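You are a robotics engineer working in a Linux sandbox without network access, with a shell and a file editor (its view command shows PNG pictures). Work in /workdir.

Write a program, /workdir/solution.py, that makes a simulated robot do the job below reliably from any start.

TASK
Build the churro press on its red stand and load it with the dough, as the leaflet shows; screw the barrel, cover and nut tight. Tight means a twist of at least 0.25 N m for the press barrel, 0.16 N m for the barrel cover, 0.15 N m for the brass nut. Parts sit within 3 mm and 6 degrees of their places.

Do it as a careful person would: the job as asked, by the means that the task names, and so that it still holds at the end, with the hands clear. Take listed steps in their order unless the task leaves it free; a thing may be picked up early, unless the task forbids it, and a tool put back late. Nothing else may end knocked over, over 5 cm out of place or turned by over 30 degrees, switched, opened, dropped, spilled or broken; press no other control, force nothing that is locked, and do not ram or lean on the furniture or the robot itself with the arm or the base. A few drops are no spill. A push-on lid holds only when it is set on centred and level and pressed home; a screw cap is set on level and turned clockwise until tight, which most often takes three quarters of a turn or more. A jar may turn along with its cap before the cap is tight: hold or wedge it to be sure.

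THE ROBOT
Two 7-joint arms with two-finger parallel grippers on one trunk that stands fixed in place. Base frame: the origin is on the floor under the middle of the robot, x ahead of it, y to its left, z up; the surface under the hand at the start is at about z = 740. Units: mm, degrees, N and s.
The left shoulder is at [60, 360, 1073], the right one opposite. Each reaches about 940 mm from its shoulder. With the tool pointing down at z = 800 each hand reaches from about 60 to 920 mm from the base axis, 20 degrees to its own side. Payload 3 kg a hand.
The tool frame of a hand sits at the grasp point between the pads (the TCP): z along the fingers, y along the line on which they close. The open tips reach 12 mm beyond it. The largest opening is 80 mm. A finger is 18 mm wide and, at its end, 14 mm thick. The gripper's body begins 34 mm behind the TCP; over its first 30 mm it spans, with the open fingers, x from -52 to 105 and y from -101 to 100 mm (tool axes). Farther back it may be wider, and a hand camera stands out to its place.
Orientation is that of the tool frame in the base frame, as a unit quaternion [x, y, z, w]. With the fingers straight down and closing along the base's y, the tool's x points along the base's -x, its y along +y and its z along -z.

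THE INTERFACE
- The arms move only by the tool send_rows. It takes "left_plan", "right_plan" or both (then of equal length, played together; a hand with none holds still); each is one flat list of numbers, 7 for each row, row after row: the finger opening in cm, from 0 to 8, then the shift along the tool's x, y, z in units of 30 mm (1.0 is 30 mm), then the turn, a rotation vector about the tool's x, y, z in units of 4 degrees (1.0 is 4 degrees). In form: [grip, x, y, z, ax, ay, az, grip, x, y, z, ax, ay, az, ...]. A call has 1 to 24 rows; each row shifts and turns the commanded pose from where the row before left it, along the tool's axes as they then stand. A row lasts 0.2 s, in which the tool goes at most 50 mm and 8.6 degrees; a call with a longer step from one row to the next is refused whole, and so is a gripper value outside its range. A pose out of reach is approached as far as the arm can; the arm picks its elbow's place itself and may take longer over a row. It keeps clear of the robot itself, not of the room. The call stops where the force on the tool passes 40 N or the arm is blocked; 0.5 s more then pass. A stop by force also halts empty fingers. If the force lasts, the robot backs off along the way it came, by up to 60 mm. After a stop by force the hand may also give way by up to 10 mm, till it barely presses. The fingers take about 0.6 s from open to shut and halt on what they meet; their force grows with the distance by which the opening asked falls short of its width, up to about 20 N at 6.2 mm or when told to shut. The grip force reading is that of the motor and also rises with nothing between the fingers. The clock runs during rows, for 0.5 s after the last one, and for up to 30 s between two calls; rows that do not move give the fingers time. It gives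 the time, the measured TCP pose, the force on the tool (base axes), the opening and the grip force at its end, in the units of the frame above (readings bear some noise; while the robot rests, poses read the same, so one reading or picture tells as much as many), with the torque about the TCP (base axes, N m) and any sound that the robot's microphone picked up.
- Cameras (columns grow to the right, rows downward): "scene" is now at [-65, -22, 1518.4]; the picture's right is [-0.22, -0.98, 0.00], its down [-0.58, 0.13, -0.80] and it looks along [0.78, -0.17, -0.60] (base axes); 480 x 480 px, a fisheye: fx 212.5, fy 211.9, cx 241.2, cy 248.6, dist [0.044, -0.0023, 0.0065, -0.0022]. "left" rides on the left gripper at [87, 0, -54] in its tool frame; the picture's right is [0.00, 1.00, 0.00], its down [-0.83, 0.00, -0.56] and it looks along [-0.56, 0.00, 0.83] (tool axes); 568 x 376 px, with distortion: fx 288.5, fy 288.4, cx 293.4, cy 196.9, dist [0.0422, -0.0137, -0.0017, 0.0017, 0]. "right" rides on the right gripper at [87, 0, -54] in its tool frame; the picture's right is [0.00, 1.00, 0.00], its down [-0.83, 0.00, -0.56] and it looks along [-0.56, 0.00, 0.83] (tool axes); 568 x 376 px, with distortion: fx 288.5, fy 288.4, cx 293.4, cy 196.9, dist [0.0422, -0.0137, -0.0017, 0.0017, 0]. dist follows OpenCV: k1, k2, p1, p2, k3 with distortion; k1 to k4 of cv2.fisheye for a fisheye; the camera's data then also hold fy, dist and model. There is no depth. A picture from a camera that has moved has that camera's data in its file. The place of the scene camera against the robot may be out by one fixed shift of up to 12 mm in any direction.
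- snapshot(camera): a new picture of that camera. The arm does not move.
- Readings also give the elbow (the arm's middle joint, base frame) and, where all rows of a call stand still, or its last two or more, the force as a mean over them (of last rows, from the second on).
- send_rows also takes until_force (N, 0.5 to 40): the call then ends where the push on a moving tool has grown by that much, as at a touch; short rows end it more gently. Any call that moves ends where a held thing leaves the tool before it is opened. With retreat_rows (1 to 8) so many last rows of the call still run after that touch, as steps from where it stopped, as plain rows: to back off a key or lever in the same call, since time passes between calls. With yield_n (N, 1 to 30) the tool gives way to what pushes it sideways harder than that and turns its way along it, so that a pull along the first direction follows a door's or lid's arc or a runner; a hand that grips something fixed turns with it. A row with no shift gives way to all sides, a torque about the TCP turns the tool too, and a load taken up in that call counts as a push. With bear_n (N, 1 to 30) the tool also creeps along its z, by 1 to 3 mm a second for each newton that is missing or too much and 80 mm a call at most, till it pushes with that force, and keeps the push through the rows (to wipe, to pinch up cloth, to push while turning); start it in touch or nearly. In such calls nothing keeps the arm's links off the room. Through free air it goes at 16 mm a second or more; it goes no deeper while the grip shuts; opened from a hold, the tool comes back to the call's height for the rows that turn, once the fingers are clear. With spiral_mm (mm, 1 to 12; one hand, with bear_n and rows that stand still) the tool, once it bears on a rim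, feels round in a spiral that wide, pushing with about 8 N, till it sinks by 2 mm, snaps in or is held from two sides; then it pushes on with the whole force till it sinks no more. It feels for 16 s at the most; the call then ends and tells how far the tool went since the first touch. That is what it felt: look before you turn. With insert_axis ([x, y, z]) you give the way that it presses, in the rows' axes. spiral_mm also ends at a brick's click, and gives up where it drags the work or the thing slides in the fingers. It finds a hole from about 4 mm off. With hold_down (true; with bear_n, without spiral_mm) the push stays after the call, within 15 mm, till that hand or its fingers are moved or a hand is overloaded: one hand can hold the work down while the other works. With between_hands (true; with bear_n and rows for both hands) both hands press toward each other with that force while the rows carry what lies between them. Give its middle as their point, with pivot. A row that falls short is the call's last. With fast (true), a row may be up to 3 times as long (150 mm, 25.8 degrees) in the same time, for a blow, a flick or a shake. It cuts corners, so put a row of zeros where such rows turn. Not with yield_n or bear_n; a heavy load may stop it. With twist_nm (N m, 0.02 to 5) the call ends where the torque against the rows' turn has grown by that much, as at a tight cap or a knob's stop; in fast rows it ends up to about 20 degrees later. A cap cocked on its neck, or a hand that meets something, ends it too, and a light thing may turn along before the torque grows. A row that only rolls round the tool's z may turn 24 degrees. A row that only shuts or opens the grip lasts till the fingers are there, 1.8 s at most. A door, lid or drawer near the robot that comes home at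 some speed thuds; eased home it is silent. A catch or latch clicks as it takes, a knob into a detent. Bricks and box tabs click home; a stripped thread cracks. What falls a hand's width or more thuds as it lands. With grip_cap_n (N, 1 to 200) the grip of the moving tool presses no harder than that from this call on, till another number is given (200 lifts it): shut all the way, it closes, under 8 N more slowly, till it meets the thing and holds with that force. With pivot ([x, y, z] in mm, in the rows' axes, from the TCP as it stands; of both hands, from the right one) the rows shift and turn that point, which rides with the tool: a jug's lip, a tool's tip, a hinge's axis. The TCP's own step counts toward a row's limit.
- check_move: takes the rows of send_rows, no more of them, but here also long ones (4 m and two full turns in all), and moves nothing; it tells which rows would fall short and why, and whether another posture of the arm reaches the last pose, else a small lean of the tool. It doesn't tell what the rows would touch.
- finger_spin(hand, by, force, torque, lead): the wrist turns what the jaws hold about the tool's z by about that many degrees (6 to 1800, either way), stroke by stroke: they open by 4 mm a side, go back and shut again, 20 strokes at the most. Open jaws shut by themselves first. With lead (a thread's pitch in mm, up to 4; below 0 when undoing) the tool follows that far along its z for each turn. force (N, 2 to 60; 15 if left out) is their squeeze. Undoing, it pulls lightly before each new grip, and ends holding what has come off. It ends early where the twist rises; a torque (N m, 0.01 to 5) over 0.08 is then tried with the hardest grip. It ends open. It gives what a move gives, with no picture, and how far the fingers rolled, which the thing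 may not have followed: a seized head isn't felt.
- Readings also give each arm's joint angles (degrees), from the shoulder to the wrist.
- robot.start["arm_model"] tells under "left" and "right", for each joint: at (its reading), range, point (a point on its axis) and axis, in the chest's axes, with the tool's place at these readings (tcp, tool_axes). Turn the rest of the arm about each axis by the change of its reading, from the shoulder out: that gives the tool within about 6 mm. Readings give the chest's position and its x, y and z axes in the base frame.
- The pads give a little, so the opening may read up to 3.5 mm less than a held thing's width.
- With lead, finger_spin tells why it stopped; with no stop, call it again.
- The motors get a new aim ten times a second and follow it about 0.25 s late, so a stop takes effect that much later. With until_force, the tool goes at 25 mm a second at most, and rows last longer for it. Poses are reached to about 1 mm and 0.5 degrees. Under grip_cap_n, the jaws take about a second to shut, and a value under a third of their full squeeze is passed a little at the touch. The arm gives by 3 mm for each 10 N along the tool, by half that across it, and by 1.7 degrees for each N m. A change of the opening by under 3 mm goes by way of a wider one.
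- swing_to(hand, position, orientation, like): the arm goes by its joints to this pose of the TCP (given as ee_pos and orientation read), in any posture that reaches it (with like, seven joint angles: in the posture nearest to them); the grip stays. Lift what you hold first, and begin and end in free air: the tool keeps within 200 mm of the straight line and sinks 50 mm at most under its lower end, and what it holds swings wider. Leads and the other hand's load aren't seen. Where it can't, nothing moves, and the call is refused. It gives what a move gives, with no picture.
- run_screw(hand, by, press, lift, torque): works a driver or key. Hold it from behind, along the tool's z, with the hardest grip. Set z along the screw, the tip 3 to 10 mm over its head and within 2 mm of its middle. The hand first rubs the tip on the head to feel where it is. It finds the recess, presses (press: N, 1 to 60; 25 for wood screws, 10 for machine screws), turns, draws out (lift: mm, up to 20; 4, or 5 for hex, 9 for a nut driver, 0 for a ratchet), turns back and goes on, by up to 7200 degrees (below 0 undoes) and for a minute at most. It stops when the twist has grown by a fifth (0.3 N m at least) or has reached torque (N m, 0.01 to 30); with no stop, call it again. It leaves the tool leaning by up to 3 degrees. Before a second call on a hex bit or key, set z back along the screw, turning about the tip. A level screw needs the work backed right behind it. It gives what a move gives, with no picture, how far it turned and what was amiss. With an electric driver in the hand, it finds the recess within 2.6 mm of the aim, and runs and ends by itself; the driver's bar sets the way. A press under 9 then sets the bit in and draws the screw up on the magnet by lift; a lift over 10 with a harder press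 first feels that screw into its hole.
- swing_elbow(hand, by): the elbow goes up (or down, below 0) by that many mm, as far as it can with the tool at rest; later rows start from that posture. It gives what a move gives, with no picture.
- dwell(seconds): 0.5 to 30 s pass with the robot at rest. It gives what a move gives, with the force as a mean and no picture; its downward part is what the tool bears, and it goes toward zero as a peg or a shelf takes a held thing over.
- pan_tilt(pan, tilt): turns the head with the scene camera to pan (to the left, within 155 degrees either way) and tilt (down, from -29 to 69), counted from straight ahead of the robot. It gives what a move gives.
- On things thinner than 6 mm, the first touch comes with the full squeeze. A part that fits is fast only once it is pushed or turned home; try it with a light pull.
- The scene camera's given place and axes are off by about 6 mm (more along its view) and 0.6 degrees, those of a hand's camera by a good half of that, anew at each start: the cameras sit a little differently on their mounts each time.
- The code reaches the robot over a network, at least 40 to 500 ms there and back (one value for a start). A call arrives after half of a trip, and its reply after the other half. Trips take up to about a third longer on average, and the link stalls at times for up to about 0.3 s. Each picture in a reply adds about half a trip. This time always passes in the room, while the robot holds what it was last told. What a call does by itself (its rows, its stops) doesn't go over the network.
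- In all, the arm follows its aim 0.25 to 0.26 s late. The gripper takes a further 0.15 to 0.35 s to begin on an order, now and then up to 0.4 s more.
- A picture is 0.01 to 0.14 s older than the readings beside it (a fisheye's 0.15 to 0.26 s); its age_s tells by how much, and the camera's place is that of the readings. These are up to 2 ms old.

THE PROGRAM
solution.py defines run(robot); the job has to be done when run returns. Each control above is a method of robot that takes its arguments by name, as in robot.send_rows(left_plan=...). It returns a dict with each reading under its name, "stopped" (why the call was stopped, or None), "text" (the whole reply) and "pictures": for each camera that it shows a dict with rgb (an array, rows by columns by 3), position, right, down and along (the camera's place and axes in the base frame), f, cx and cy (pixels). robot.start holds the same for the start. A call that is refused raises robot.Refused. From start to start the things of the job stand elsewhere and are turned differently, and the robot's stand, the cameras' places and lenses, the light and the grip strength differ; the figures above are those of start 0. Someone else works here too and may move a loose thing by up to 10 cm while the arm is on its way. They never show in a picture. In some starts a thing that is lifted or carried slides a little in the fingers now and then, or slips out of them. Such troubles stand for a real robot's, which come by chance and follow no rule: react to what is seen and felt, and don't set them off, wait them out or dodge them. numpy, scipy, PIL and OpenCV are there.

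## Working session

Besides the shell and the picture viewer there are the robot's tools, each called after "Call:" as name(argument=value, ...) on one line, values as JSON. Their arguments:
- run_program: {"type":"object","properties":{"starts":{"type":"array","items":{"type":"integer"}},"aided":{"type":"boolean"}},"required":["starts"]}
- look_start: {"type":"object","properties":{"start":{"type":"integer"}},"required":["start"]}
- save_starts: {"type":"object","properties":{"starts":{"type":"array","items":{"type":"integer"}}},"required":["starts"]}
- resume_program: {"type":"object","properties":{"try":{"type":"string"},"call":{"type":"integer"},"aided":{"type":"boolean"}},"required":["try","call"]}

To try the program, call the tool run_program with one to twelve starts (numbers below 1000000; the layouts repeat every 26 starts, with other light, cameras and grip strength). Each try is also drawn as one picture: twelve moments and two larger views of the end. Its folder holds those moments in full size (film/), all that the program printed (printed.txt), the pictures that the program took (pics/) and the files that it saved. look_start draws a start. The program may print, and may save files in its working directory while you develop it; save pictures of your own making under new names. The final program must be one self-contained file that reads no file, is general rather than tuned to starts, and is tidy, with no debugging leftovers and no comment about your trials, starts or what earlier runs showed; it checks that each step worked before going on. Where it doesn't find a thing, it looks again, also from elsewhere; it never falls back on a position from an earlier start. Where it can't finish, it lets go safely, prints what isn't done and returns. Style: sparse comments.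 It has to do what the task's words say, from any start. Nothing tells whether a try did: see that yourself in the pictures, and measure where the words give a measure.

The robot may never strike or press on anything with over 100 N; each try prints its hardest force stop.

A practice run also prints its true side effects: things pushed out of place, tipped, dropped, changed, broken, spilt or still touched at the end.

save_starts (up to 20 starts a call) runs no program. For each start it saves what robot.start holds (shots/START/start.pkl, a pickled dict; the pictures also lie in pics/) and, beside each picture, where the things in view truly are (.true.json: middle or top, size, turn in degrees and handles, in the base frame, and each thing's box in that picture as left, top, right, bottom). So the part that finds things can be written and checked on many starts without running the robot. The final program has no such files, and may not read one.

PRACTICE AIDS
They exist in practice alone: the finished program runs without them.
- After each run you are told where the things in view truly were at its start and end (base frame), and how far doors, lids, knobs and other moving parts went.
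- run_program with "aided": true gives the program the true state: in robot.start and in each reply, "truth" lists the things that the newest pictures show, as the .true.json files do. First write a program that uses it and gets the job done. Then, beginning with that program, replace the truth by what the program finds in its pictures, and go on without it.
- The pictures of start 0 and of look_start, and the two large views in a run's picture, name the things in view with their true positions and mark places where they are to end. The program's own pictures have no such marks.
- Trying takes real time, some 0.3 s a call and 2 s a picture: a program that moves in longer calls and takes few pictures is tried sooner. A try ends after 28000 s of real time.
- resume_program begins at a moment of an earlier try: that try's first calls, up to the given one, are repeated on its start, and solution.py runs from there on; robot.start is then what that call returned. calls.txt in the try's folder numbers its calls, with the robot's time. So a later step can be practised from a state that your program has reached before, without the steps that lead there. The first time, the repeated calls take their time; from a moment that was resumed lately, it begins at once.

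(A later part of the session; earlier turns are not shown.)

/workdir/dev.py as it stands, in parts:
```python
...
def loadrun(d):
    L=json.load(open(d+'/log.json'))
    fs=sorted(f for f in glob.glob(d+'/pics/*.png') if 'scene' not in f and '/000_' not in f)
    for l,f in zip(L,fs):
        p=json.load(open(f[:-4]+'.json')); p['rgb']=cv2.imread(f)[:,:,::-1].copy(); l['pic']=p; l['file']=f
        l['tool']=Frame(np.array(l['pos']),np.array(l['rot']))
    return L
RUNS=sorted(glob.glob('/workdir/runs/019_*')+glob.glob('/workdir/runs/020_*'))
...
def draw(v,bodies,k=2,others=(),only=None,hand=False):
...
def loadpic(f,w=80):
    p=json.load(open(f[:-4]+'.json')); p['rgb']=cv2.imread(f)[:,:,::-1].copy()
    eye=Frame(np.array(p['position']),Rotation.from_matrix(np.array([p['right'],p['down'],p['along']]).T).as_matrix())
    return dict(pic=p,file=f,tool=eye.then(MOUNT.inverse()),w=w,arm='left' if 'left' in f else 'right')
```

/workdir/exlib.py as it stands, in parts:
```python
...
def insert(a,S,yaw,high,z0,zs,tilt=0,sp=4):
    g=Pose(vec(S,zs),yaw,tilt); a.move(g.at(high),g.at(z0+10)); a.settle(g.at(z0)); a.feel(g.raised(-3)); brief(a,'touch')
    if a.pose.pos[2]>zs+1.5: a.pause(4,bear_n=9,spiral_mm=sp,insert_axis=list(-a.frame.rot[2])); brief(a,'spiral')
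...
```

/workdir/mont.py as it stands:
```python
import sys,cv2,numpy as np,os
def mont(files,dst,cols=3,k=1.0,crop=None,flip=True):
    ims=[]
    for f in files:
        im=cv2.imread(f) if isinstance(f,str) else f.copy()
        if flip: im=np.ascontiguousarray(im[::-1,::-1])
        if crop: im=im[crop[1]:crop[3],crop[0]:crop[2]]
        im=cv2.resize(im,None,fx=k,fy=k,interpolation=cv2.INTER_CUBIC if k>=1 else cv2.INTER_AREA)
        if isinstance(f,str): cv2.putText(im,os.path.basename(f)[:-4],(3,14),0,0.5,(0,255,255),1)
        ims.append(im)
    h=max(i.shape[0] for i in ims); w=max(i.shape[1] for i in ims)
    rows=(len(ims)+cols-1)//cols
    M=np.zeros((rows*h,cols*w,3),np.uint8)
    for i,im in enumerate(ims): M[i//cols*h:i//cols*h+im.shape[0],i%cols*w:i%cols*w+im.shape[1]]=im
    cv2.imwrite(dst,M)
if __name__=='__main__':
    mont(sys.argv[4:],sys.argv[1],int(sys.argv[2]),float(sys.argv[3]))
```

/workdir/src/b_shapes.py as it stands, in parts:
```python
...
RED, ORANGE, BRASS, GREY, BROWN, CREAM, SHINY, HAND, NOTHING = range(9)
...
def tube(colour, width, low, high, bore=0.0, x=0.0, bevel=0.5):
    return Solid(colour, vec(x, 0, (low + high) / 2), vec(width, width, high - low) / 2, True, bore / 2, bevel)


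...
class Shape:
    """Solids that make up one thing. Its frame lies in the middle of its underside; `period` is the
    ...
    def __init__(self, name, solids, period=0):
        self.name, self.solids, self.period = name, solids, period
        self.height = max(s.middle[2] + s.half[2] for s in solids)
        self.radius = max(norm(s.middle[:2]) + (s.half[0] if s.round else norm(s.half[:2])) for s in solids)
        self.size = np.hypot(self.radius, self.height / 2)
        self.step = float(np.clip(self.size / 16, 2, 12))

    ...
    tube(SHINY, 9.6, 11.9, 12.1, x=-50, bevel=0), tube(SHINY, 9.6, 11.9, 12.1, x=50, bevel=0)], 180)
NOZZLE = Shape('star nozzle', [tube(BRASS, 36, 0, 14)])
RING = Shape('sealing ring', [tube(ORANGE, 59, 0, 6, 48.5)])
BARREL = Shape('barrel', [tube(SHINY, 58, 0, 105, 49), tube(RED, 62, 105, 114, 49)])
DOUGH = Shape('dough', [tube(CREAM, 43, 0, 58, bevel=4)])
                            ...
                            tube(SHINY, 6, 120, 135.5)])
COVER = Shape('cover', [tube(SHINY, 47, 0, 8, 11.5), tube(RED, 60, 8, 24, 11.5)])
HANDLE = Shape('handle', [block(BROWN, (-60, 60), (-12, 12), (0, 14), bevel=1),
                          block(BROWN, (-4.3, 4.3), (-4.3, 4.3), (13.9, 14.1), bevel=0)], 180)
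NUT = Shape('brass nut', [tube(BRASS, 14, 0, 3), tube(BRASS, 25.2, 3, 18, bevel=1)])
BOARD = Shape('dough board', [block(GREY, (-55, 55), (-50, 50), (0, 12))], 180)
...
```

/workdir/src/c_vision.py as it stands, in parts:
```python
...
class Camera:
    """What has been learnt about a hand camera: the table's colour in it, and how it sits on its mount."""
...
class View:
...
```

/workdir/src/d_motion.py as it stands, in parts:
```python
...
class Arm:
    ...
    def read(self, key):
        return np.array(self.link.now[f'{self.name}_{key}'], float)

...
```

```bash
cd /workdir && cat src/d_motion.py dev.py t_cal.py t_close.py
```

```text
# ---------------------------------------------------------------- the arms

class Lost(Trouble):
    """The held part left the fingers."""


class Link:
    """Passes calls to the robot and keeps its latest readings."""

    def __init__(self, robot):
        self.robot = robot
        self.now = robot.start

    def __call__(self, control, **arguments):
        try:
            reply = getattr(self.robot, control)(**arguments)
        except self.robot.Refused as refusal:
            raise Trouble(f'{control} was refused: {refusal}') from None
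        if 'left_ee_pos' in reply:
            self.now = reply
        return reply


class Kinematics:
    HOME = np.array([0.0, -15, 0, 138, 0, 57, 0])

    def __init__(self, start, name):
        model = start['arm_model'][name]
        self.side = 1 if name == 'left' else -1
        self.zero, self.limits = np.array(model['at']), np.array(model['range'])
        self.points = np.array(model['point']) + start['chest position']
        self.axes = np.array(model['axis']) / norm(model['axis'])[:, None]
        self.tool = Frame(np.array(model['tcp']) + start['chest position'], np.array(model['tool_axes']).T)
        self.shoulder = self.points[0]

    def forward(self, joints):
        rot = np.tile(np.eye(3), (len(joints), 1, 1))
        shift = np.zeros((len(joints), 3))
        points, axes = [], []
        for point, axis, angle in zip(self.points, self.axes, (joints - self.zero).T):
            points.append(rot @ point + shift)
            axes.append(rot @ axis)
            rot = rot @ turn(angle[:, None] * axis)
            shift = points[-1] - rot @ point
        return rot @ self.tool.pos + shift, rot @ self.tool.rot, np.stack(points, 1), np.stack(axes, 1)

    def heading(self, pos):
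        return bearing(pos - self.shoulder)

    def solve(self, poses):
        """Joint angles near the usual posture, and whether they reach each pose."""
        pos = np.array([p.pos for p in poses])
        rot = np.array([p.frame.rot for p in poses])
        heading = np.array([self.heading(p.pos) for p in poses])
        seed = np.tile([0.0, 15, 0, 110, 0, 55, 0], (len(poses), 1))
        seed[:, 0] = -self.side * heading * 0.7
        seed[:, 2] = -self.side * heading * 0.3
        seed[:, 6] = self.side * (np.array([p.yaw for p in poses]) - heading)
        low, high = self.limits.T + [[6], [-6]]
        low[3] = 36
        joints = np.clip(seed, low, high)
        for i in range(30):
            at, axes_at, points, axes = self.forward(joints)
            error = np.hstack([(pos - at) / 4, rotvec(rot @ axes_at.transpose(0, 2, 1))])
            jac = np.concatenate([np.radians(np.cross(axes, at[:, None] - points)) / 4, axes], 2)
            pull = 0.02 if i < 15 else 0.0
            step = np.linalg.solve(jac @ jac.transpose(0, 2, 1) + (pull + 0.003) * np.eye(7),
                                   jac @ error[..., None] + pull * (seed - joints)[..., None])[..., 0]
            step *= np.minimum(1, 20 / (np.abs(step).max(1, keepdims=True) + 1e-9))
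            joints = np.clip(joints + step, low, high)
        same_winding = np.abs(joints[:, 6] - seed[:, 6]) < 110
        return joints, (norm(error) < 0.3) & same_winding

    def strain(self, poses):
        """How awkward each pose is: about 0 in the middle of the range, infinite out of reach."""
        joints, reached = self.solve(poses)
        room = np.minimum(joints - self.limits[:, 0], self.limits[:, 1] - joints)
        room[:, 3] = np.minimum(room[:, 3] + 10, joints[:, 3] - 22)
        cost = (np.maximum(0, 1 - room / 40) ** 2).sum(1) + (joints[:, 4] / 150) ** 2
        return np.where(reached, cost, np.inf)


class Arm:
    def __init__(self, link, name):
        self.link, self.name = link, name
        self.kin = Kinematics(link.robot.start, name)
        self.side = self.kin.side
        self.rest = Pose(vec(470, self.side * 470, 1100), 0.0)
        self.jaws = float(np.clip(self.read('opening'), 0, 80))
        self.sync()

    def read(self, key):
        return np.array(self.link.now[f'{self.name}_{key}'], float)

    @property
    def frame(self):
        return Frame(self.read('ee_pos'), Rotation.from_quat(self.read('orientation')).as_matrix())

    @property
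    def pose(self):
        pos, rot = self.frame
        wound = self.kin.heading(pos) + self.side * self.read('joint angles')[6]
        yaw = wound + wrap(bearing(rot[:, 1]) - 90 - wound)
        return Pose(pos, yaw, float(np.degrees(np.arctan2(rot[2, 0], -rot[2, 2]))))

    @property
    def force(self):
        return self.read('mean force' if f'{self.name}_mean force' in self.link.now else 'force')

    def sync(self):
        self.aim, self.aim_frame = self.pose, self.frame

    def send(self, poses, **options):
        """Plays one row for each pose and returns why it stopped, if it did."""
        for first in range(0, len(poses), 24):
            rows = []
            for pose in poses[first:first + 24]:
                step = self.aim_frame.inverse().then(pose.frame)
                rows += [self.jaws / 10, *step.pos / 30, *rotvec(step.rot) / 4]
                self.aim, self.aim_frame = pose, pose.frame
            try:
                reply = self.link('send_rows', **{f'{self.name}_plan': [float(v) for v in rows]}, **options)
            except Trouble:
                self.sync()
                raise
            stop = reply['stopped'] or ('out of reach' if 'out of reach' in reply['text'] else None)
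            if stop or 'bear_n' in options:
                self.sync()
            if stop and 'left the tool' in stop:
                raise Lost('the part slipped out of the fingers')
            if stop:
                return stop
        return None

    def line(self, goals, speed=40.0, spin=8.0):
        """Rows through the goals, easing in and out of each leg."""
        poses, last = [], self.aim
        for goal in goals:
            swing = np.hypot(goal.yaw - last.yaw, goal.tilt - last.tilt)
            only_rolls = abs(goal.tilt) + abs(last.tilt) < 0.01 and norm(goal.pos - last.pos) < 0.01
            count = max(norm(goal.pos - last.pos) / speed, swing / (2.5 * spin if only_rolls else spin))
            steps = np.ones(max(1, int(np.ceil(count + (1 if count > 1.5 else 0)))))
            if count > 1.5:
                steps[[0, -1]] = 0.6, 0.4
            poses += [last.towards(goal, t) for t in np.cumsum(steps) / steps.sum()]
            last = goal
        return poses

    def move(self, *goals, speed=40.0, spin=7.5):
        stop = self.send(self.line(goals, speed, spin))
        if stop:
            raise Trouble(f'the {self.name} arm was held up: {stop}')

    def feel(self, goal, force=4.0, speed=5.0):
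        """Moves slowly and tells whether it met something on the way."""
        return bool(self.send(self.line([goal], speed), until_force=force))

    def pause(self, rows=1, **options):
        return self.send([self.aim] * rows, **options)

    def settle(self, goal, within=0.5):
        """Comes to rest at the goal, correcting by the measured pose."""
        self.move(goal, speed=20)
        for _ in range(4):
            if norm(self.pose.pos - goal.pos) < within and abs(self.pose.yaw - goal.yaw) < 0.4:
                break
            self.pause()
            self.sync()
            if norm(self.pose.pos - goal.pos) >= within or abs(self.pose.yaw - goal.yaw) >= 0.4:
                self.move(goal)

    def set_jaws(self, width):
        self.jaws = float(np.clip(width, 0, 80))
        self.pause()
        return float(self.read('opening'))

    def park(self):
        if norm(self.pose.pos - self.rest.pos) > 10 or abs(self.pose.yaw) + abs(self.pose.tilt) > 3:
            self.move(self.aim.at(max(self.aim.pos[2], 1080)), self.rest)

import json,glob,pickle,sys,os,time
SRC=''.join(open(f).read() for f in sorted(glob.glob('/workdir/src/[a-c]_*.py')) if 'motion' not in f)
exec(compile(SRC,'SRC','exec'))
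np.set_printoptions(precision=2, suppress=True, linewidth=200)
SH=dict(stand=STAND,collar=COLLAR,nozzle=NOZZLE,ring=RING,barrel=BARREL,roll=DOUGH,plunger=PLUNGER,cover=COVER,handle=HANDLE,nut=NUT,board=BOARD)
def tbody(t):
    sh=SH.get(t['name'].split()[-1])
    if sh is None: return None
    R=about_z(t['yaw'])
    if t['tilt']>3: R=about_z(t['yaw'])@about_y(t['tilt'])
    c=np.array(t['centre'],float)
    H={STAND:64,NUT:19}.get(sh,sh.height)
    pos=c-R[:,2]*H/2
    if t['tilt']<=1:
        for z in (740,752):
            if abs(pos[2]-z)<1: pos[2]=z
    return Body(sh,Frame(pos,R))
def loadrun(d):
    L=json.load(open(d+'/log.json'))
    fs=sorted(f for f in glob.glob(d+'/pics/*.png') if 'scene' not in f and '/000_' not in f)
    for l,f in zip(L,fs):
        p=json.load(open(f[:-4]+'.json')); p['rgb']=cv2.imread(f)[:,:,::-1].copy(); l['pic']=p; l['file']=f
        l['tool']=Frame(np.array(l['pos']),np.array(l['rot']))
    return L
RUNS=sorted(glob.glob('/workdir/runs/019_*')+glob.glob('/workdir/runs/020_*'))
def views_of(L):
    cams={'left':Camera(),'right':Camera()}
    V=[]
    for l in L:
        v=View(cams[l['arm']],l['pic'],l['tool'],l['w']); v.l=l; V.append(v)
    return cams,V
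def truths(L):
    T={}
    for l in L:
        for t in l['truth']: T[t['name'].split()[-1]]=t
    return T
def draw(v,bodies,k=2,others=(),only=None,hand=False):
    im=cv2.resize(v.l['pic']['rgb'][:,:,::-1],None,fx=k,fy=k,interpolation=cv2.INTER_CUBIC)
    for b in (only or bodies):
        c=v.contour([b],[o for o in bodies if o is not b]+list(others))
        for p,i,o in zip(c.pixels,c.inner,c.outer):
            cv2.circle(im,tuple(np.round(((p+0.5)*k-0.5)*16).astype(int)),int(9*max(1,k/3)),(0,255,0) if i!=o and i<SHINY else (255,255,0),-1,cv2.LINE_AA,4)
    if hand:
        for p in v.project(v.hand.frame.points(v.hand.shape.rims[0])): cv2.circle(im,tuple(np.round(p*k).astype(int)),1,(255,0,255),-1)
    return im
def crop(v,b,bodies,size=300,pad=1.15):
    P=v.project(b.cloud); c=(P.min(0)+P.max(0))/2; h=max((P.max(0)-P.min(0)).max()/2*pad,12); k=size/2/h
    M=np.array([[k,0,size/2-c[0]*k],[0,k,size/2-c[1]*k]])
    im=cv2.warpAffine(v.l['pic']['rgb'][:,:,::-1],M,(size,size),flags=cv2.INTER_CUBIC)
    ct=v.contour([b],[o for o in bodies if o.shape is not b.shape])
    for p,i,o in zip(ct.pixels,ct.inner,ct.outer):
        cv2.circle(im,tuple(np.round((M@[*p,1])*16).astype(int)),11,(0,255,0) if i!=o and i<SHINY else (255,255,0),-1,cv2.LINE_AA,4)
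    return im
MOUNT=Frame(vec(87,0,-54),Rotation.from_matrix(np.array([[0,1,0],[-0.83,0,-0.56],[-0.56,0,0.83]]).T).as_matrix())
def loadpic(f,w=80):
    p=json.load(open(f[:-4]+'.json')); p['rgb']=cv2.imread(f)[:,:,::-1].copy()
    eye=Frame(np.array(p['position']),Rotation.from_matrix(np.array([p['right'],p['down'],p['along']]).T).as_matrix())
    return dict(pic=p,file=f,tool=eye.then(MOUNT.inverse()),w=w,arm='left' if 'left' in f else 'right')
from dev import *
import mont
errs={}
for d in RUNS[:int(sys.argv[1])]:
    L=loadrun(d); cams,V=views_of(L); T=truths(L); t0=time.time()
    B=[b for b in map(tbody,T.values()) if b and b.frame.lean<3]
    out=[]
    for VV in ([v for v in V if v.l['tag']=='survey'],V):
        for c in cams.values(): c.error=np.zeros(6)
        B2=calibrate(B,VV); out.append([c.error.copy() for c in cams.values()])
    print(d[-2:],'%.1fs'%(time.time()-t0),out[1][0],out[1][1],'| survey-only diff',(out[0][0]-out[1][0])[:3],(out[0][1]-out[1][1])[:3])
    for a,b in zip(B,B2): errs.setdefault(a.shape.name,[]).append([*(b.frame.pos-a.frame.pos)[:2],wrap(b.frame.yaw-a.frame.yaw) if a.shape.period else 0,likeness(b,V,[o for o in B2 if o is not b])])
    if d.endswith('27'): cv2.imwrite('v/m1.png',np.vstack([np.hstack([draw(V[i],B2,1.4,hand=True) for i in r]) for r in ((1,2),(4,5))])[::-1,::-1])
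for k,e in errs.items(): e=np.array(e); print('%-14s'%k,'mean',e.mean(0),'sd',e.std(0),'min like %.2f'%e[:,3].min())
from dev import *
import mont
T={}
for c in ('scene','left','right'):
    for t in json.load(open(f'shots/0/pics/000_{c}.true.json'))['things']: T[t['name']]=t
B=[b for b in map(tbody,T.values()) if b]
fs=['shots/0/pics/000_left.png','shots/0/pics/000_right.png']+sorted(f for f in glob.glob('runs/005_start0/pics/*.png') if 'scene' not in f and '/000_' not in f)
cams,V=views_of([loadpic(f) for f in fs])
B2=calibrate(B,V); B2=calibrate(B2,V); print([c.error for c in cams.values()],len(V))
ims=[]
for a,b in zip(B,B2):
    print(b.shape.name,b.frame.pos-a.frame.pos,'%.2f'%likeness(b,V,[o for o in B2 if o is not b]))
    if b.shape.name.split()[-1] not in sys.argv[1:]: continue
    vs=sorted([v for v in V if v.shows(v.project(b.middle),40)],key=lambda v:norm(v.eye.pos-b.middle))[:3]
    ims+=[crop(v,b,B2,390) for v in (vs*2)[:2]]
mont.mont(ims,'v/m1.png',4,1)
```

```bash
cd /workdir && cat exlib.py ex10.py ex11.py ex12.py mont.py; ls runs; ls runs/019_start26 runs/019_start26/pics; cat shots/0/pics/000_scene.true.json | head -c 3000
```

```text
np.set_printoptions(precision=2, suppress=True, linewidth=200)
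def brief(a,tag=''):
    r=a.link.now; p=a.pose
    known=('chest','head','elbow','joint','time','ee_pos','orientation','force','torque','opening','stopped in','stops so')
    extra=[l for l in r['text'].split('\n') if not any(k in l.split(':')[0] for k in known)]
    print('  ',tag,'t',r['time'],p.pos,'yaw %.1f %.1f'%(p.yaw,p.tilt),'F',a.force,'M',a.read('wrist_torque'),'w',a.read('opening'),*extra,(r['stopped'] or '')[:75])
def truth(link,cam='scene'):
    return {t['name'].split()[-1]:t for t in link('snapshot',camera=cam)['truth']}
def show(link,names,cam='scene'):
    T=truth(link,cam); print('   TRUE',*[(n,T.get(n) and (T[n]['centre'],T[n]['yaw'],T[n]['tilt'])) for n in names.split()])
def pick(a,c,z,yaw,w,high,tilt=0):
    g=Pose(vec(c['centre'][:2],z),yaw,tilt); a.jaws=min(80,w+24)
    a.move(a.aim.at(max(high,a.aim.pos[2])),g.at(high),g.raised(20)); a.settle(g.raised(10)); a.feel(g); a.set_jaws(0); brief(a,'grip')
    a.move(g.raised(15),speed=10); a.move(g.at(high))
def release(a,w,up=60):
    a.set_jaws(w); a.move(a.aim.raised(15),speed=10); a.move(a.aim.raised(up))
def insert(a,S,yaw,high,z0,zs,tilt=0,sp=4):
    g=Pose(vec(S,zs),yaw,tilt); a.move(g.at(high),g.at(z0+10)); a.settle(g.at(z0)); a.feel(g.raised(-3)); brief(a,'touch')
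    if a.pose.pos[2]>zs+1.5: a.pause(4,bear_n=9,spiral_mm=sp,insert_axis=list(-a.frame.rot[2])); brief(a,'spiral')
def pick2(a,name,dz,yaw,w,high,tilt=0):
    for k in range(4):
        c=truth(a.link)[name]; yw=yaw(c) if callable(yaw) else yaw
        g=Pose(vec(c['centre'][:2],c['centre'][2]+dz),yw,tilt); a.jaws=min(80,w+24)
        a.move(a.aim.at(max(high,a.aim.pos[2])),g.at(high),g.raised(30))
        c2=truth(a.link,a.name).get(name,c)
        if norm(np.array(c2['centre'])-c['centre'])>1.5: print('moved'); continue
        a.settle(g.raised(10)); a.feel(g,force=7); a.set_jaws(0); brief(a,'grip '+name)
        try:
            a.move(g.raised(15),speed=10); a.move(g.at(high))
            if a.read('opening')>3: return
        except Lost: print('lost')
def strokes(a,S,y0,y1,tilt,tw,hold,w,names,n=14):
    for k in range(n):
        p=a.pose; dn=list(-p.frame.rot[2]); e=Pose(vec(S,p.pos[2]),y1,tilt)
        a.move(e._replace(yaw=y0))
        stop=a.send(a.line([e],spin=7.5),twist_nm=tw,bear_n=4,insert_axis=dn); brief(a,'stroke')
        if k==0: print(a.read('joint angles'))
        if stop: break
        z=a.pose.pos[2]; a.set_jaws(w); a.move(Pose(vec(S,z+0.7),y0,tilt)); show(a.link,names,a.name); a.set_jaws(0)
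    a.pause(3); brief(a,'held')
    for i in range(6):
        if abs(a.read('wrist_torque')[2])>hold: break
        a.send([a.aim._replace(yaw=a.aim.yaw-0.5)]*3); brief(a,'tweak')
def run(robot):
    link=Link(robot)
    print(robot.start.keys())
    R=a=Arm(link,'right'); T=truth(link); show(link,'stand collar barrel plunger cover')
    S=np.array(T['stand']['centre'][:2]); sy=T['stand']['yaw']
    a.move(Pose(vec(700,-250,1000),190,45))
    g=Pose(vec(T['cover']['centre'][:2],757),190,45); a.jaws=80
    a.move(g.at(1000),g.raised(25)); a.settle(g.raised(12)); link('snapshot',camera='right'); a.feel(g,force=6); brief(a,'down'); a.set_jaws(0); brief(a,'grip')
    a.move(g.raised(15),speed=10); a.move(g.at(1070)); show(link,'cover',a.name); print(a.pose)
    az=a.kin.heading(vec(S,0)); y0=az+190; y1=az+75
    g=Pose(vec(S,1042),y0,45); a.move(g.at(1070)); a.settle(g); show(link,'cover plunger',a.name); print(a.read('joint angles'))
    for z in (1010,980,950,925):
        t=a.feel(g.at(z),force=5); brief(a,'down')
        if t: break
    show(link,'barrel roll plunger cover',a.name); dn=list(-g.frame.rot[2])
    if a.pose.pos[2]>937: a.pause(4,bear_n=6,spiral_mm=2,insert_axis=dn); brief(a,'spiral'); show(link,'barrel roll plunger cover',a.name)
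    for k in range(14):
        z=a.pose.pos[2]; e=Pose(vec(S,z),y1,45)
        stop=a.send(a.line([e],spin=7.5),twist_nm=0.25,bear_n=4,insert_axis=dn); brief(a,'stroke')
        if k==0: print(a.read('joint angles'),a.kin.solve([a.aim]))
        if stop: break
        z=a.pose.pos[2]; a.set_jaws(76); a.move(g.at(z+0.5)); show(link,'barrel plunger cover',a.name); a.set_jaws(0)
    a.pause(3); brief(a,'held')
    for i in range(8):
        if abs(a.read('wrist_torque')[2])>0.24: break
        a.send([a.aim._replace(yaw=a.aim.yaw-0.5)]*3); brief(a,'tweak')
    show(link,'stand barrel plunger cover',a.name)
    a.set_jaws(80); a.move(a.aim._replace(pos=a.aim.pos-a.frame.rot[:,2]*100),speed=25); a.move(Pose(vec(560,-330,1080),90)); show(link,'stand barrel plunger cover')
def run(robot):
    link=Link(robot); L=Arm(link,'left'); R=Arm(link,'right'); L.park(); R.park(); link('pan_tilt',pan=0,tilt=45); T=truth(link)
    a=R; pick2(a,'cover',10,0,60,940); g=Pose(vec(520,-260,762),0); a.move(g.at(940),g.raised(20)); a.feel(g.raised(-2)); release(a,80,100); a.park()
    S=np.array(T['stand']['centre'][:2]); sy=T['stand']['yaw']; a=L
    pick2(a,'collar',12,lambda c:c['yaw'],47,940); insert(a,S,sy,940,835,811); release(a,70,100)
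    pick2(a,'nozzle',10,0,36,940); insert(a,S,0,940,835,825); release(a,60,100)
    pick2(a,'ring',10.5,-30,59,940); insert(a,S,-90,940,840,811.5); release(a,80,100); show(link,'stand collar nozzle ring',a.name)
    pick2(a,'barrel',33,0,58,980)
    az=a.kin.heading(vec(S,0)); y0=az+95; y1=az-185
    g=Pose(vec(S,900),y0); a.move(g.at(980),g.at(930)); a.settle(g.at(915))
    a.feel(g.at(896)); brief(a,'touch'); a.pause(3,bear_n=6)
    strokes(a,S,y0,y1,0,0.3,0.36,76,'barrel',6)
    release(a,80,80); a.park()
    pick2(a,'roll',31,0,43,1020); insert(a,S,0,1020,990,934); release(a,70,80); show(link,'barrel roll',a.name)
    a.park(); a=R
    pick2(a,'plunger',48,lambda c:c['yaw']-90,10,1060); insert(a,S,sy+90,1060,1042,996); release(a,50,80); show(link,'barrel roll plunger',a.name)
    a.move(Pose(vec(520,-260,1080),0),Pose(vec(520,-260,1000),0,45))
    pick2(a,'cover',5,0,60,1000,45); a.move(a.aim.at(1070)); show(link,'cover',a.name); print(a.pose)
    az=a.kin.heading(vec(S,0)); y0=az+125; y1=az-40
    g=Pose(vec(S,1042),y0,45); a.move(g.at(1070)); a.settle(g); show(link,'cover plunger',a.name); print(a.read('joint angles'))
    for z in (1010,980,950,925):
        t=a.feel(g.at(z),force=5); brief(a,'down')
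        if t: break
    show(link,'barrel roll plunger cover',a.name); dn=list(-g.frame.rot[2])
    if a.pose.pos[2]>936: a.pause(4,bear_n=6,spiral_mm=2,insert_axis=dn); brief(a,'spiral'); show(link,'barrel roll plunger cover',a.name)
    strokes(a,S,y0,y1,45,0.25,0.24,76,'plunger cover',10)
    show(link,'stand barrel plunger cover',a.name)
    a.set_jaws(80); a.move(a.aim._replace(pos=a.aim.pos+vec(0,0,110)),speed=25); a.move(Pose(vec(560,-330,1080),0))
    pick2(a,'handle',7,lambda c:c['yaw']-180,24,1070); P=truth(link)['plunger']; print(P)
    yaw=wrap(P['yaw'],90); g=Pose(vec(P['centre'][:2],1036),yaw); a.move(g.at(1070)); a.settle(g); link('snapshot',camera='right'); a.feel(g.at(998)); brief(a,'handle')
    if a.pose.pos[2]>1003: a.pause(4,bear_n=6,spiral_mm=2); brief(a,'spiral')
    release(a,50,70); show(link,'plunger handle',a.name)
    pick2(a,'nut',4,lambda c:wrap(c['yaw']+22.5,45),26,1070); P=truth(link)['plunger']
    g=Pose(vec(P['centre'][:2],1036),az+190); a.move(g.at(1070)); a.settle(g); link('snapshot',camera='right'); a.feel(g.at(1010)); brief(a,'nut'); show(link,'plunger handle nut',a.name)
    a.pause(3,bear_n=5); brief(a,'bear'); show(link,'plunger handle nut',a.name)
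    strokes(a,np.array(P['centre'][:2]),az+190,az-80,0,0.2,0.2,44,'plunger handle nut',8)
    release(a,50,70); show(link,'plunger handle nut',a.name)
import json
LOG=[]
def shot(a,tag):
    r=a.link('snapshot',camera=a.name); f=a.frame; p=r['pictures'][a.name]
    LOG.append(dict(tag=tag,arm=a.name,pos=f.pos.tolist(),rot=f.rot.tolist(),w=float(a.read('opening')),truth=r['truth'],joints=a.read('joint angles').tolist(),campos=list(map(float,p['position'])),keys=list(p)))
    json.dump(LOG,open('log.json','w'))
def run(robot):
    link=Link(robot); L=Arm(link,'left'); R=Arm(link,'right'); L.park(); R.park(); link('pan_tilt',pan=0,tilt=45); T=truth(link)
    json.dump(T,open('truth.json','w'))
    for a in (L,R):
        s=a.side
        for p in [Pose(vec(430,s*440,1120),0,15),Pose(vec(430,s*130,1120),0,15),Pose(vec(660,s*90,1080),s*25,0),Pose(vec(680,s*470,1080),-s*35,0)]:
            a.move(p); a.pause(2); shot(a,'survey')
        S=vec(T['stand']['centre'][:2],900); az=a.kin.heading(S)
        P=[Pose(S,az+s*70),Pose(S,az-s*20),Pose(S,az-s*110)]
        if np.isfinite(a.kin.strain([P[0].at(1000)]+P)).all():
            a.move(P[0].at(1000))
            for p in P: a.move(p); a.pause(2); shot(a,'stand')
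            a.move(P[2].at(1000))
        a.move(a.rest)
import sys,cv2,numpy as np,os
def mont(files,dst,cols=3,k=1.0,crop=None,flip=True):
    ims=[]
    for f in files:
        im=cv2.imread(f) if isinstance(f,str) else f.copy()
        if flip: im=np.ascontiguousarray(im[::-1,::-1])
        if crop: im=im[crop[1]:crop[3],crop[0]:crop[2]]
        im=cv2.resize(im,None,fx=k,fy=k,interpolation=cv2.INTER_CUBIC if k>=1 else cv2.INTER_AREA)
        if isinstance(f,str): cv2.putText(im,os.path.basename(f)[:-4],(3,14),0,0.5,(0,255,255),1)
        ims.append(im)
    h=max(i.shape[0] for i in ims); w=max(i.shape[1] for i in ims)
    rows=(len(ims)+cols-1)//cols
    M=np.zeros((rows*h,cols*w,3),np.uint8)
    for i,im in enumerate(ims): M[i//cols*h:i//cols*h+im.shape[0],i%cols*w:i%cols*w+im.shape[1]]=im
    cv2.imwrite(dst,M)
if __name__=='__main__':
    mont(sys.argv[4:],sys.argv[1],int(sys.argv[2]),float(sys.argv[3]))
002_start1
004_start0
005_start0
006_start0
007_start4
008_start14
009_start14
010_start14
011_start14
012_start10
012_start14
012_start24
013_start24
014_start24
015_start24
016_start24
017_start24
018_start24
019_start26
019_start27
019_start28
019_start29
019_start30
019_start31
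019_start32
019_start33
019_start34
019_start35
019_start36
019_start37
020_start38
020_start41
020_start42
020_start44
020_start45
020_start46
020_start47
020_start48
020_start49
020_start51
runs/019_start26:
calls.txt
film
film.png
log.json
pics
printed.txt
solution.py
truth.json

runs/019_start26/pics:
000_left.json
000_left.png
000_right.json
000_right.png
000_scene.json
000_scene.png
005_scene.json
005_scene.png
008_left.json
008_left.png
012_left.json
012_left.png
015_left.json
015_left.png
019_left.json
019_left.png
024_right.json
024_right.png
027_right.json
027_right.png
031_right.json
031_right.png
034_right.json
034_right.png
040_right.json
040_right.png
043_right.json
043_right.png
047_right.json
047_right.png
{"time_s": 0.0, "things": [{"name": "press stand", "centre": [740.0, -176.0, 772.0], "size": [160.0, 120.0, 64.0], "yaw": 143.0, "tilt": 0, "foot_top_z": [740.0, 804.0], "box": [220, 258, 252, 286]}, {"name": "nozzle collar", "centre": [586.0, -191.0, 753.0], "size": [124.0, 60.0, 26.0], "yaw": 84.0, "tilt": 0, "foot_top_z": [740.0, 766.0], "box": [233, 288, 260, 300]}, {"name": "star nozzle", "centre": [666.0, -11.0, 747.0], "size": [36.0, 36.0, 14.0], "yaw": -59.0, "tilt": 0, "foot_top_z": [740.0, 754.0], "box": [203, 284, 211, 291]}, {"name": "sealing ring", "centre": [334.0, 160.0, 743.0], "size": [59.0, 59.0, 6.0], "yaw": 57.0, "tilt": 0, "foot_top_z": [740.0, 746.0], "box": [165, 346, 182, 362]}, {"name": "dough roll", "centre": [477.0, 207.0, 769.0], "size": [43.0, 43.0, 58.0], "yaw": 79.0, "tilt": 0, "foot_top_z": [740.0, 798.0], "box": [154, 315, 167, 330]}, {"name": "press plunger", "centre": [780.0, -17.0, 808.0], "size": [47.0, 47.0, 136.0], "yaw": 139.0, "tilt": 0, "foot_top_z": [740.0, 875.0], "box": [202, 252, 211, 275]}, {"name": "wooden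 handle", "centre": [665.0, -430.0, 747.0], "size": [120.0, 24.0, 14.0], "yaw": -21.0, "tilt": 0, "foot_top_z": [740.0, 754.0], "box": [285, 267, 290, 285]}, {"name": "press barrel", "centre": [581.0, 455.0, 797.0], "size": [62.0, 62.0, 114.0], "yaw": -177.0, "tilt": 0, "foot_top_z": [740.0, 854.0], "box": [99, 291, 121, 318]}, {"name": "barrel cover", "centre": [542.0, 74.0, 752.0], "size": [60.0, 60.0, 24.0], "yaw": -20.0, "tilt": 0, "foot_top_z": [740.0, 764.0], "box": [184, 302, 198, 315]}, {"name": "brass nut", "centre": [498.0, -150.0, 750.0], "size": [26.0, 26.0, 19.0], "yaw": -156.0, "tilt": 0, "foot_top_z": [740.0, 759.0]}, {"name": "dough board", "centre": [660.0, 220.0, 746.0], "size": [110.0, 100.0, 12.0], "yaw": -90.0, "tilt": 0, "foot_top_z": [740.0, 752.0], "box": [148, 284, 173, 305]}, {"name": "churro press leaflet", "centre": [960.0, -74.0, 873.0], "size": [420.0, 193.0, 265.0], "yaw": -90.0, "tilt": 0, "foot_top_z": [740.0, 1005.0], "box": [174, 205, 251, 267]}]}
```

View /workdir/start0/pics/000_scene.png

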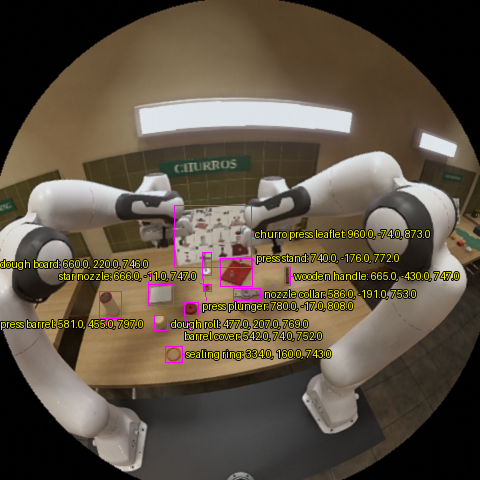

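```bash
cd /workdir && python -c "
from dev import *
import mont
L=loadrun(RUNS[1]); print(RUNS[1],[(l['tag'],l['arm']) for l in L])
mont.mont([l['file'] for l in L if l['tag']=='survey'],'v/m1.png',3,1)
"; cat runs/019_start27/calls.txt | head -30; cat runs/018_start24/printed.txt | tail -60 | cut -c1-220
```

```text
/workdir/runs/019_start27 [('survey', 'left'), ('survey', 'left'), ('survey', 'left'), ('survey', 'left'), ('stand', 'left'), ('stand', 'left'), ('stand', 'left'), ('survey', 'right'), ('survey', 'right'), ('survey', 'right'), ('survey', 'right'), ('stand', 'right'), ('stand', 'right'), ('stand', 'right')]
1 2.6 s send_rows
2 4.8 s send_rows
3 6.0 s pan_tilt
4 6.1 s snapshot
5 7.4 s send_rows
6 8.4 s send_rows
7 8.5 s snapshot
8 11.7 s send_rows
9 13.5 s send_rows
10 13.6 s snapshot
11 15.8 s send_rows
12 16.8 s send_rows
13 16.9 s snapshot
14 19.9 s send_rows
15 20.9 s send_rows
16 21.0 s snapshot
17 24.6 s send_rows
18 26.0 s send_rows
19 27.0 s send_rows
20 27.1 s snapshot
21 28.9 s send_rows
22 29.9 s send_rows
23 30.0 s snapshot
24 31.9 s send_rows
25 32.9 s send_rows
26 33.0 s snapshot
27 34.4 s send_rows
28 39.6 s send_rows
29 40.9 s send_rows
30 41.9 s send_rows
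   TRUE ('barrel', ([558.0, -16.0, 864.0], 50.0, 0))
   stroke t 202.6 [557.9 -16.2 894. ] yaw -222.1 -0.0 F [ 2.1 -1.1  2. ] M [ 0.21 -0.16 -0.05] w 57.3 
   TRUE ('barrel', ([558.0, -16.0, 862.0], 130.0, 0))
   stroke t 220.0 [557.1 -16.2 891.5] yaw -195.3 -0.3 F [0.1 0.2 1.2] M [-0.11  0.1  -0.46] w 57.0 stopped in row 16 (left hand): the torque grew by the amount asked; the com
   held t 221.2 [556.7 -16.3 891.5] yaw -195.2 0.1 F [0.36 0.97 0.41] M [-0.31  0.09 -0.5 ] w 57.0 
   grip roll t 247.7 [771.7 268.2 811.6] yaw 0.0 -0.1 F [-0.05  0.22  0.12] M [0.02 0.   0.01] w 41.9 
   touch t 264.3 [557.8 -16.4 931.6] yaw 0.0 -0.1 F [ 0.4  0.3 -0.7] M [-0.01 -0.01 -0.01] w 41.9 
   TRUE ('barrel', ([558.0, -16.0, 861.0], -118.0, 0)) ('roll', ([556.0, -19.0, 851.0], -140.0, 0))
   grip plunger t 286.0 [686.2  42.  856. ] yaw 57.6 -0.1 F [-0.14  0.   -0.26] M [ 0.03  0.02 -0.02] w 8.9 
   touch t 298.5 [558.7 -15.7 996.1] yaw 4.2 0.1 F [ 0.5 -0.6 -0.2] M [-0.01 -0.07  0.02] w 8.7 stopped in row 11 (right hand): the force on the tool changed by as much as
   TRUE ('barrel', ([558.0, -16.0, 861.0], -118.0, 0)) ('roll', ([556.0, -19.0, 851.0], -140.0, 0)) ('plunger', ([558.0, -16.0, 948.0], 95.0, 0))
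   grip cover t 317.9 [ 519.5 -258.4  756.9] yaw -0.1 45.2 F [-0.03  0.03  0.11] M [ 0.01 -0.01 -0.02] w 58.8 
   TRUE ('cover', ([521.0, -257.0, 1065.0], -33.0, 0))
Pose(pos=array([ 519.7, -257.2, 1070. ]), yaw=np.float64(-0.07957646484949343), tilt=45.17772612838333)
   TRUE ('cover', ([557.0, -16.0, 1037.0], 126.0, 0)) ('plunger', ([558.0, -16.0, 948.0], 95.0, 0))
[ 27.    5.7  15.2 123.  -62.7  46.6 -74.2]
   down t 336.0 [ 558.2  -15.6 1009.5] yaw 159.6 45.2 F [ 0.2  0.2 -0.8] M [ 0.   -0.01  0.01] w 58.8 
   down t 338.0 [557.9 -15.9 980.6] yaw 159.6 45.2 F [-0.3  0.8 -1.2] M [ 0.01  0.04 -0.03] w 58.8 
   down t 340.0 [558.8 -15.6 951. ] yaw 159.6 45.2 F [ 0.1 -0.2 -0.7] M [-0.05  0.   -0.02] w 58.8 
   down t 341.9 [558.5 -16.4 933. ] yaw 159.6 45.2 F [ 0.3 -0.6  1.2] M [-0.03  0.04  0.02] w 58.8 stopped in row 6 (right hand): the force on the tool changed by as much as 
   TRUE ('barrel', ([558.0, -16.0, 861.0], -118.0, 0)) ('roll', ([556.0, -19.0, 851.0], -140.0, 0)) ('plunger', ([558.0, -16.0, 948.0], 94.0, 0)) ('cover', ([558.0, -16.0, 927.0], 126.0, 0))
   stroke t 346.0 [558.2 -15.9 932.8] yaw 97.1 45.1 F [ 1.7 -1.5  0.1] M [ 0.01 -0.12 -0.08] w 58.8 stopped in row 10 (right hand): the torque grew by the amount asked; the co
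[ 35.6  36.2  12.5  89.4 -39.9  90.  -36.4]
   held t 347.2 [558.1 -15.9 932.8] yaw 97.2 45.1 F [0.79 0.1  0.14] M [ 0.04 -0.02 -0.03] w 58.8 
   tweak t 348.4 [558.1 -15.9 932.8] yaw 97.1 45.2 F [0.95 0.41 0.19] M [ 0.03 -0.05 -0.03] w 58.8 
   tweak t 349.7 [558.3 -15.9 932.8] yaw 96.4 45.1 F [ 0.32 -0.02 -0.63] M [0.03 0.03 0.09] w 58.8 
   tweak t 350.9 [558.5 -15.9 932.8] yaw 95.9 45.0 F [ 0.32  0.05 -0.5 ] M [0.02 0.02 0.06] w 58.8 
   tweak t 352.1 [558.6 -15.9 932.8] yaw 95.5 45.1 F [0.06 0.07 0.14] M [-0.03  0.    0.09] w 58.8 
   tweak t 353.4 [558.7 -15.9 932.8] yaw 95.0 45.1 F [-0.07 -0.15  0.4 ] M [0.05 0.02 0.09] w 58.8 
   tweak t 354.6 [558.5 -15.9 932.9] yaw 94.5 45.1 F [-0.29 -0.13 -0.27] M [ 0.   -0.02  0.09] w 58.8 
   TRUE ('stand', ([558.0, -16.0, 772.0], -86.0, 0)) ('barrel', ([559.0, -16.0, 861.0], -119.0, 0)) ('plunger', ([558.0, -15.0, 948.0], 93.0, 0)) ('cover', ([559.0, -16.0, 927.0], 61.0, 0))
   grip handle t 372.2 [ 671.  -301.4  753.8] yaw -57.7 0.1 F [-0.04 -0.04  0.2 ] M [0.   0.02 0.  ] w 23.7 
{'name': 'press plunger', 'centre': [558.0, -15.0, 948.0], 'size': [47.0, 47.0, 136.0], 'yaw': 93.0, 'tilt': 0, 'foot_top_z': [880.0, 1015.0]}
   handle t 387.7 [ 557.8  -15.2 1001.8] yaw 3.3 -0.0 F [-1.   0.5  0.2] M [0.03 0.01 0.01] w 23.7 stopped in row 9 (right hand): the force on the tool changed by as much as 
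   TRUE ('plunger', ([558.0, -15.0, 948.0], 93.0, 0)) ('handle', ([558.0, -15.0, 995.0], -177.0, 0))
   grip nut t 407.5 [ 762.8 -419.1  754. ] yaw -10.1 0.1 F [-0.25  0.31  0.24] M [-0.01  0.    0.02] w 24.4 
   nut t 429.0 [ 557.2  -15.  1022.1] yaw 224.6 -0.1 F [ 0.2 -0.3 -0.5] M [ 0.09 -0.03  0.01] w 24.4 stopped in row 6 (right hand): the force on the tool changed by as much as 
   TRUE ('plunger', ([557.0, -16.0, 948.0], 92.0, 1)) ('handle', ([557.0, -16.0, 995.0], -177.0, 1)) ('nut', ([556.0, -16.0, 1018.0], 157.0, 1))
   bear t 430.4 [ 558.2  -14.7 1021.8] yaw 224.6 -0.2 F [-0.25 -0.06  3.55] M [0.   0.09 0.01] w 24.4 
   TRUE ('plunger', ([558.0, -16.0, 948.0], 92.0, 0)) ('handle', ([558.0, -16.0, 995.0], -177.0, 0)) ('nut', ([558.0, -16.0, 1017.0], 157.0, 0))
   stroke t 435.6 [ 557.9  -15.9 1021.5] yaw -45.5 -0.1 F [-0.8  2.   2.4] M [ 0.01  0.   -0.01] w 24.4 
[ 28.   12.4   7.1 110.   -1.7  57.5  81.3]
   TRUE ('plunger', ([559.0, -16.0, 948.0], 74.0, 0)) ('handle', ([559.0, -16.0, 995.0], 163.0, 0)) ('nut', ([559.0, -16.0, 1017.0], -113.0, 0))
   stroke t 452.6 [ 558.1  -15.5 1019.2] yaw -45.0 -0.0 F [ 0.5 -0.8  3.9] M [-0.08  0.05  0.  ] w 24.9 
   TRUE ('plunger', ([558.0, -15.0, 948.0], 66.0, 0)) ('handle', ([558.0, -15.0, 995.0], 156.0, 0)) ('nut', ([558.0, -15.0, 1016.0], -23.0, 0))
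   stroke t 469.9 [ 557.6  -16.2 1015.9] yaw -45.5 -0.0 F [0.9 0.  3.5] M [-0.04 -0.04  0.  ] w 23.7 
   TRUE ('plunger', ([554.0, -19.0, 949.0], -110.0, 3)) ('handle', ([553.0, -21.0, 996.0], -11.0, 3)) ('nut', ([553.0, -22.0, 1016.0], -105.0, 3))
Traceback (most recent call last):
  File "solution.py", line 348, in run
    strokes(a,np.array(P['centre'][:2]),az+190,az-80,0,0.2,0.2,44,'plunger handle nut',8)
    ~~~~~~~^^^^^^^^^^^^^^^^^^^^^^^^^^^^^^^^^^^^^^^^^^^^^^^^^^^^^^^^^^^^^^^^^^^^^^^^^^^^^^
  File "solution.py", line 305, in strokes
    stop=a.send(a.line([e],spin=7.5),twist_nm=tw,bear_n=4,insert_axis=dn); brief(a,'stroke')
  File "solution.py", line 219, in send
    raise Lost('the part slipped out of the fingers')
<run_path>.Lost: the part slipped out of the fingers
```

View /workdir/v/m1.png

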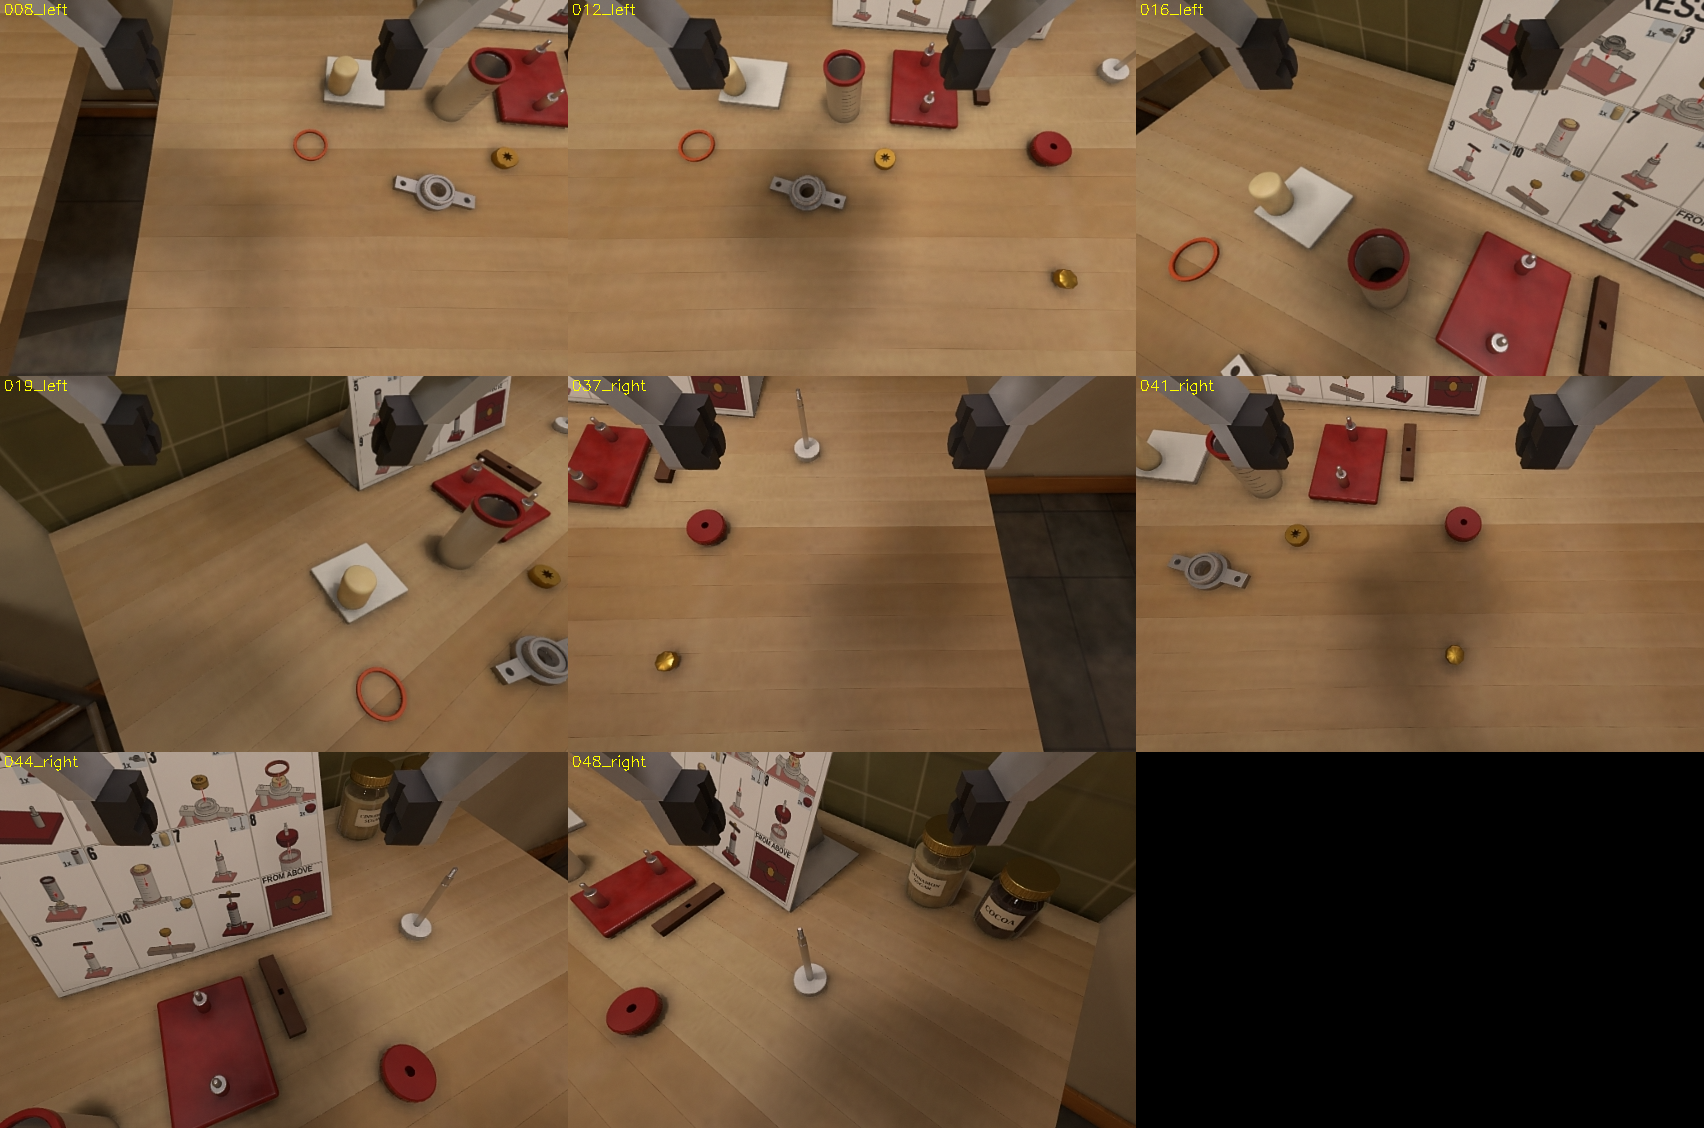

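```bash
cd /workdir && rm -rf .git && python - <<'EOF'
import re
p='src/b_shapes.py'; s=open(p).read()
s=s.replace("NOZZLE = Shape('star nozzle', [tube(BRASS, 36, 0, 14)])","NOZZLE = Shape('star nozzle', [tube(BRASS, 36, 0, 14, bevel=1)])")
s=s.replace("tube(ORANGE, 59, 0, 6, 48.5)","tube(ORANGE, 59, 0, 6, 49.5)")
s=s.replace("[tube(SHINY, 58, 0, 105, 49), tube(RED, 62, 105, 114, 49)]","[tube(SHINY, 58, 0, 107, 50), tube(RED, 62, 107, 114, 51)]")
s=s.replace("tube(RED, 60, 8, 24, 11.5)]","tube(RED, 60, 8, 24, 11.5, bevel=1.5)]")
s=s.replace("[tube(BRASS, 14, 0, 3), tube(BRASS, 25.2, 3, 18, bevel=1)]","[tube(BRASS, 14, 0, 4), tube(BRASS, 25.2, 4, 18, bevel=1)]")
s=s.replace("        self.name, self.solids, self.period = name, solids, period\n","        self.name, self.solids, self.period = name, solids, period\n        self.colour = min(s.colour for s in solids)\n")
open(p,'w').write(s)
EOF
python - <<'EOF'
import sys; sys.path.insert(0,'/workdir')
from dev import *
import mont
ims=[]
for f,w in [(sorted(glob.glob('/workdir/runs/019_start27/pics/0*_left.png'))[1],80)]:
    l=loadpic(f,w); v=View(Camera(),l['pic'],l['tool'],w); v.l=l
    ims.append(draw(v,[],2,hand=True))
print(sorted(os.path.basename(f) for f in glob.glob('/workdir/runs/018_start24/pics/*.png')))
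mont.mont(ims,'/workdir/v/m1.png',1,1)
mont.mont([f for f in sorted(glob.glob('/workdir/runs/018_start24/pics/*.png')) if 'scene' not in f and '000_' not in f],'/workdir/v/m2.png',4,0.7)
EOF
```

```text
['000_left.png', '000_right.png', '000_scene.png', '005_scene.png', '006_scene.png', '009_right.png', '028_scene.png', '030_left.png', '031_scene.png', '033_left.png', '068_scene.png', '070_left.png', '092_scene.png', '094_left.png', '116_left.png', '117_scene.png', '119_left.png', '152_left.png', '160_left.png', '168_left.png', '180_scene.png', '182_left.png', '212_left.png', '214_scene.png', '216_right.png', '239_right.png', '242_scene.png', '244_right.png', '257_right.png', '267_right.png', '273_right.png', '283_right.png', '288_scene.png', '290_right.png', '298_scene.png', '307_right.png', '312_right.png', '313_scene.png', '315_right.png', '329_scene.png', '341_right.png', '343_right.png', '345_right.png', '352_right.png', '360_right.png', '367_right.png']
```

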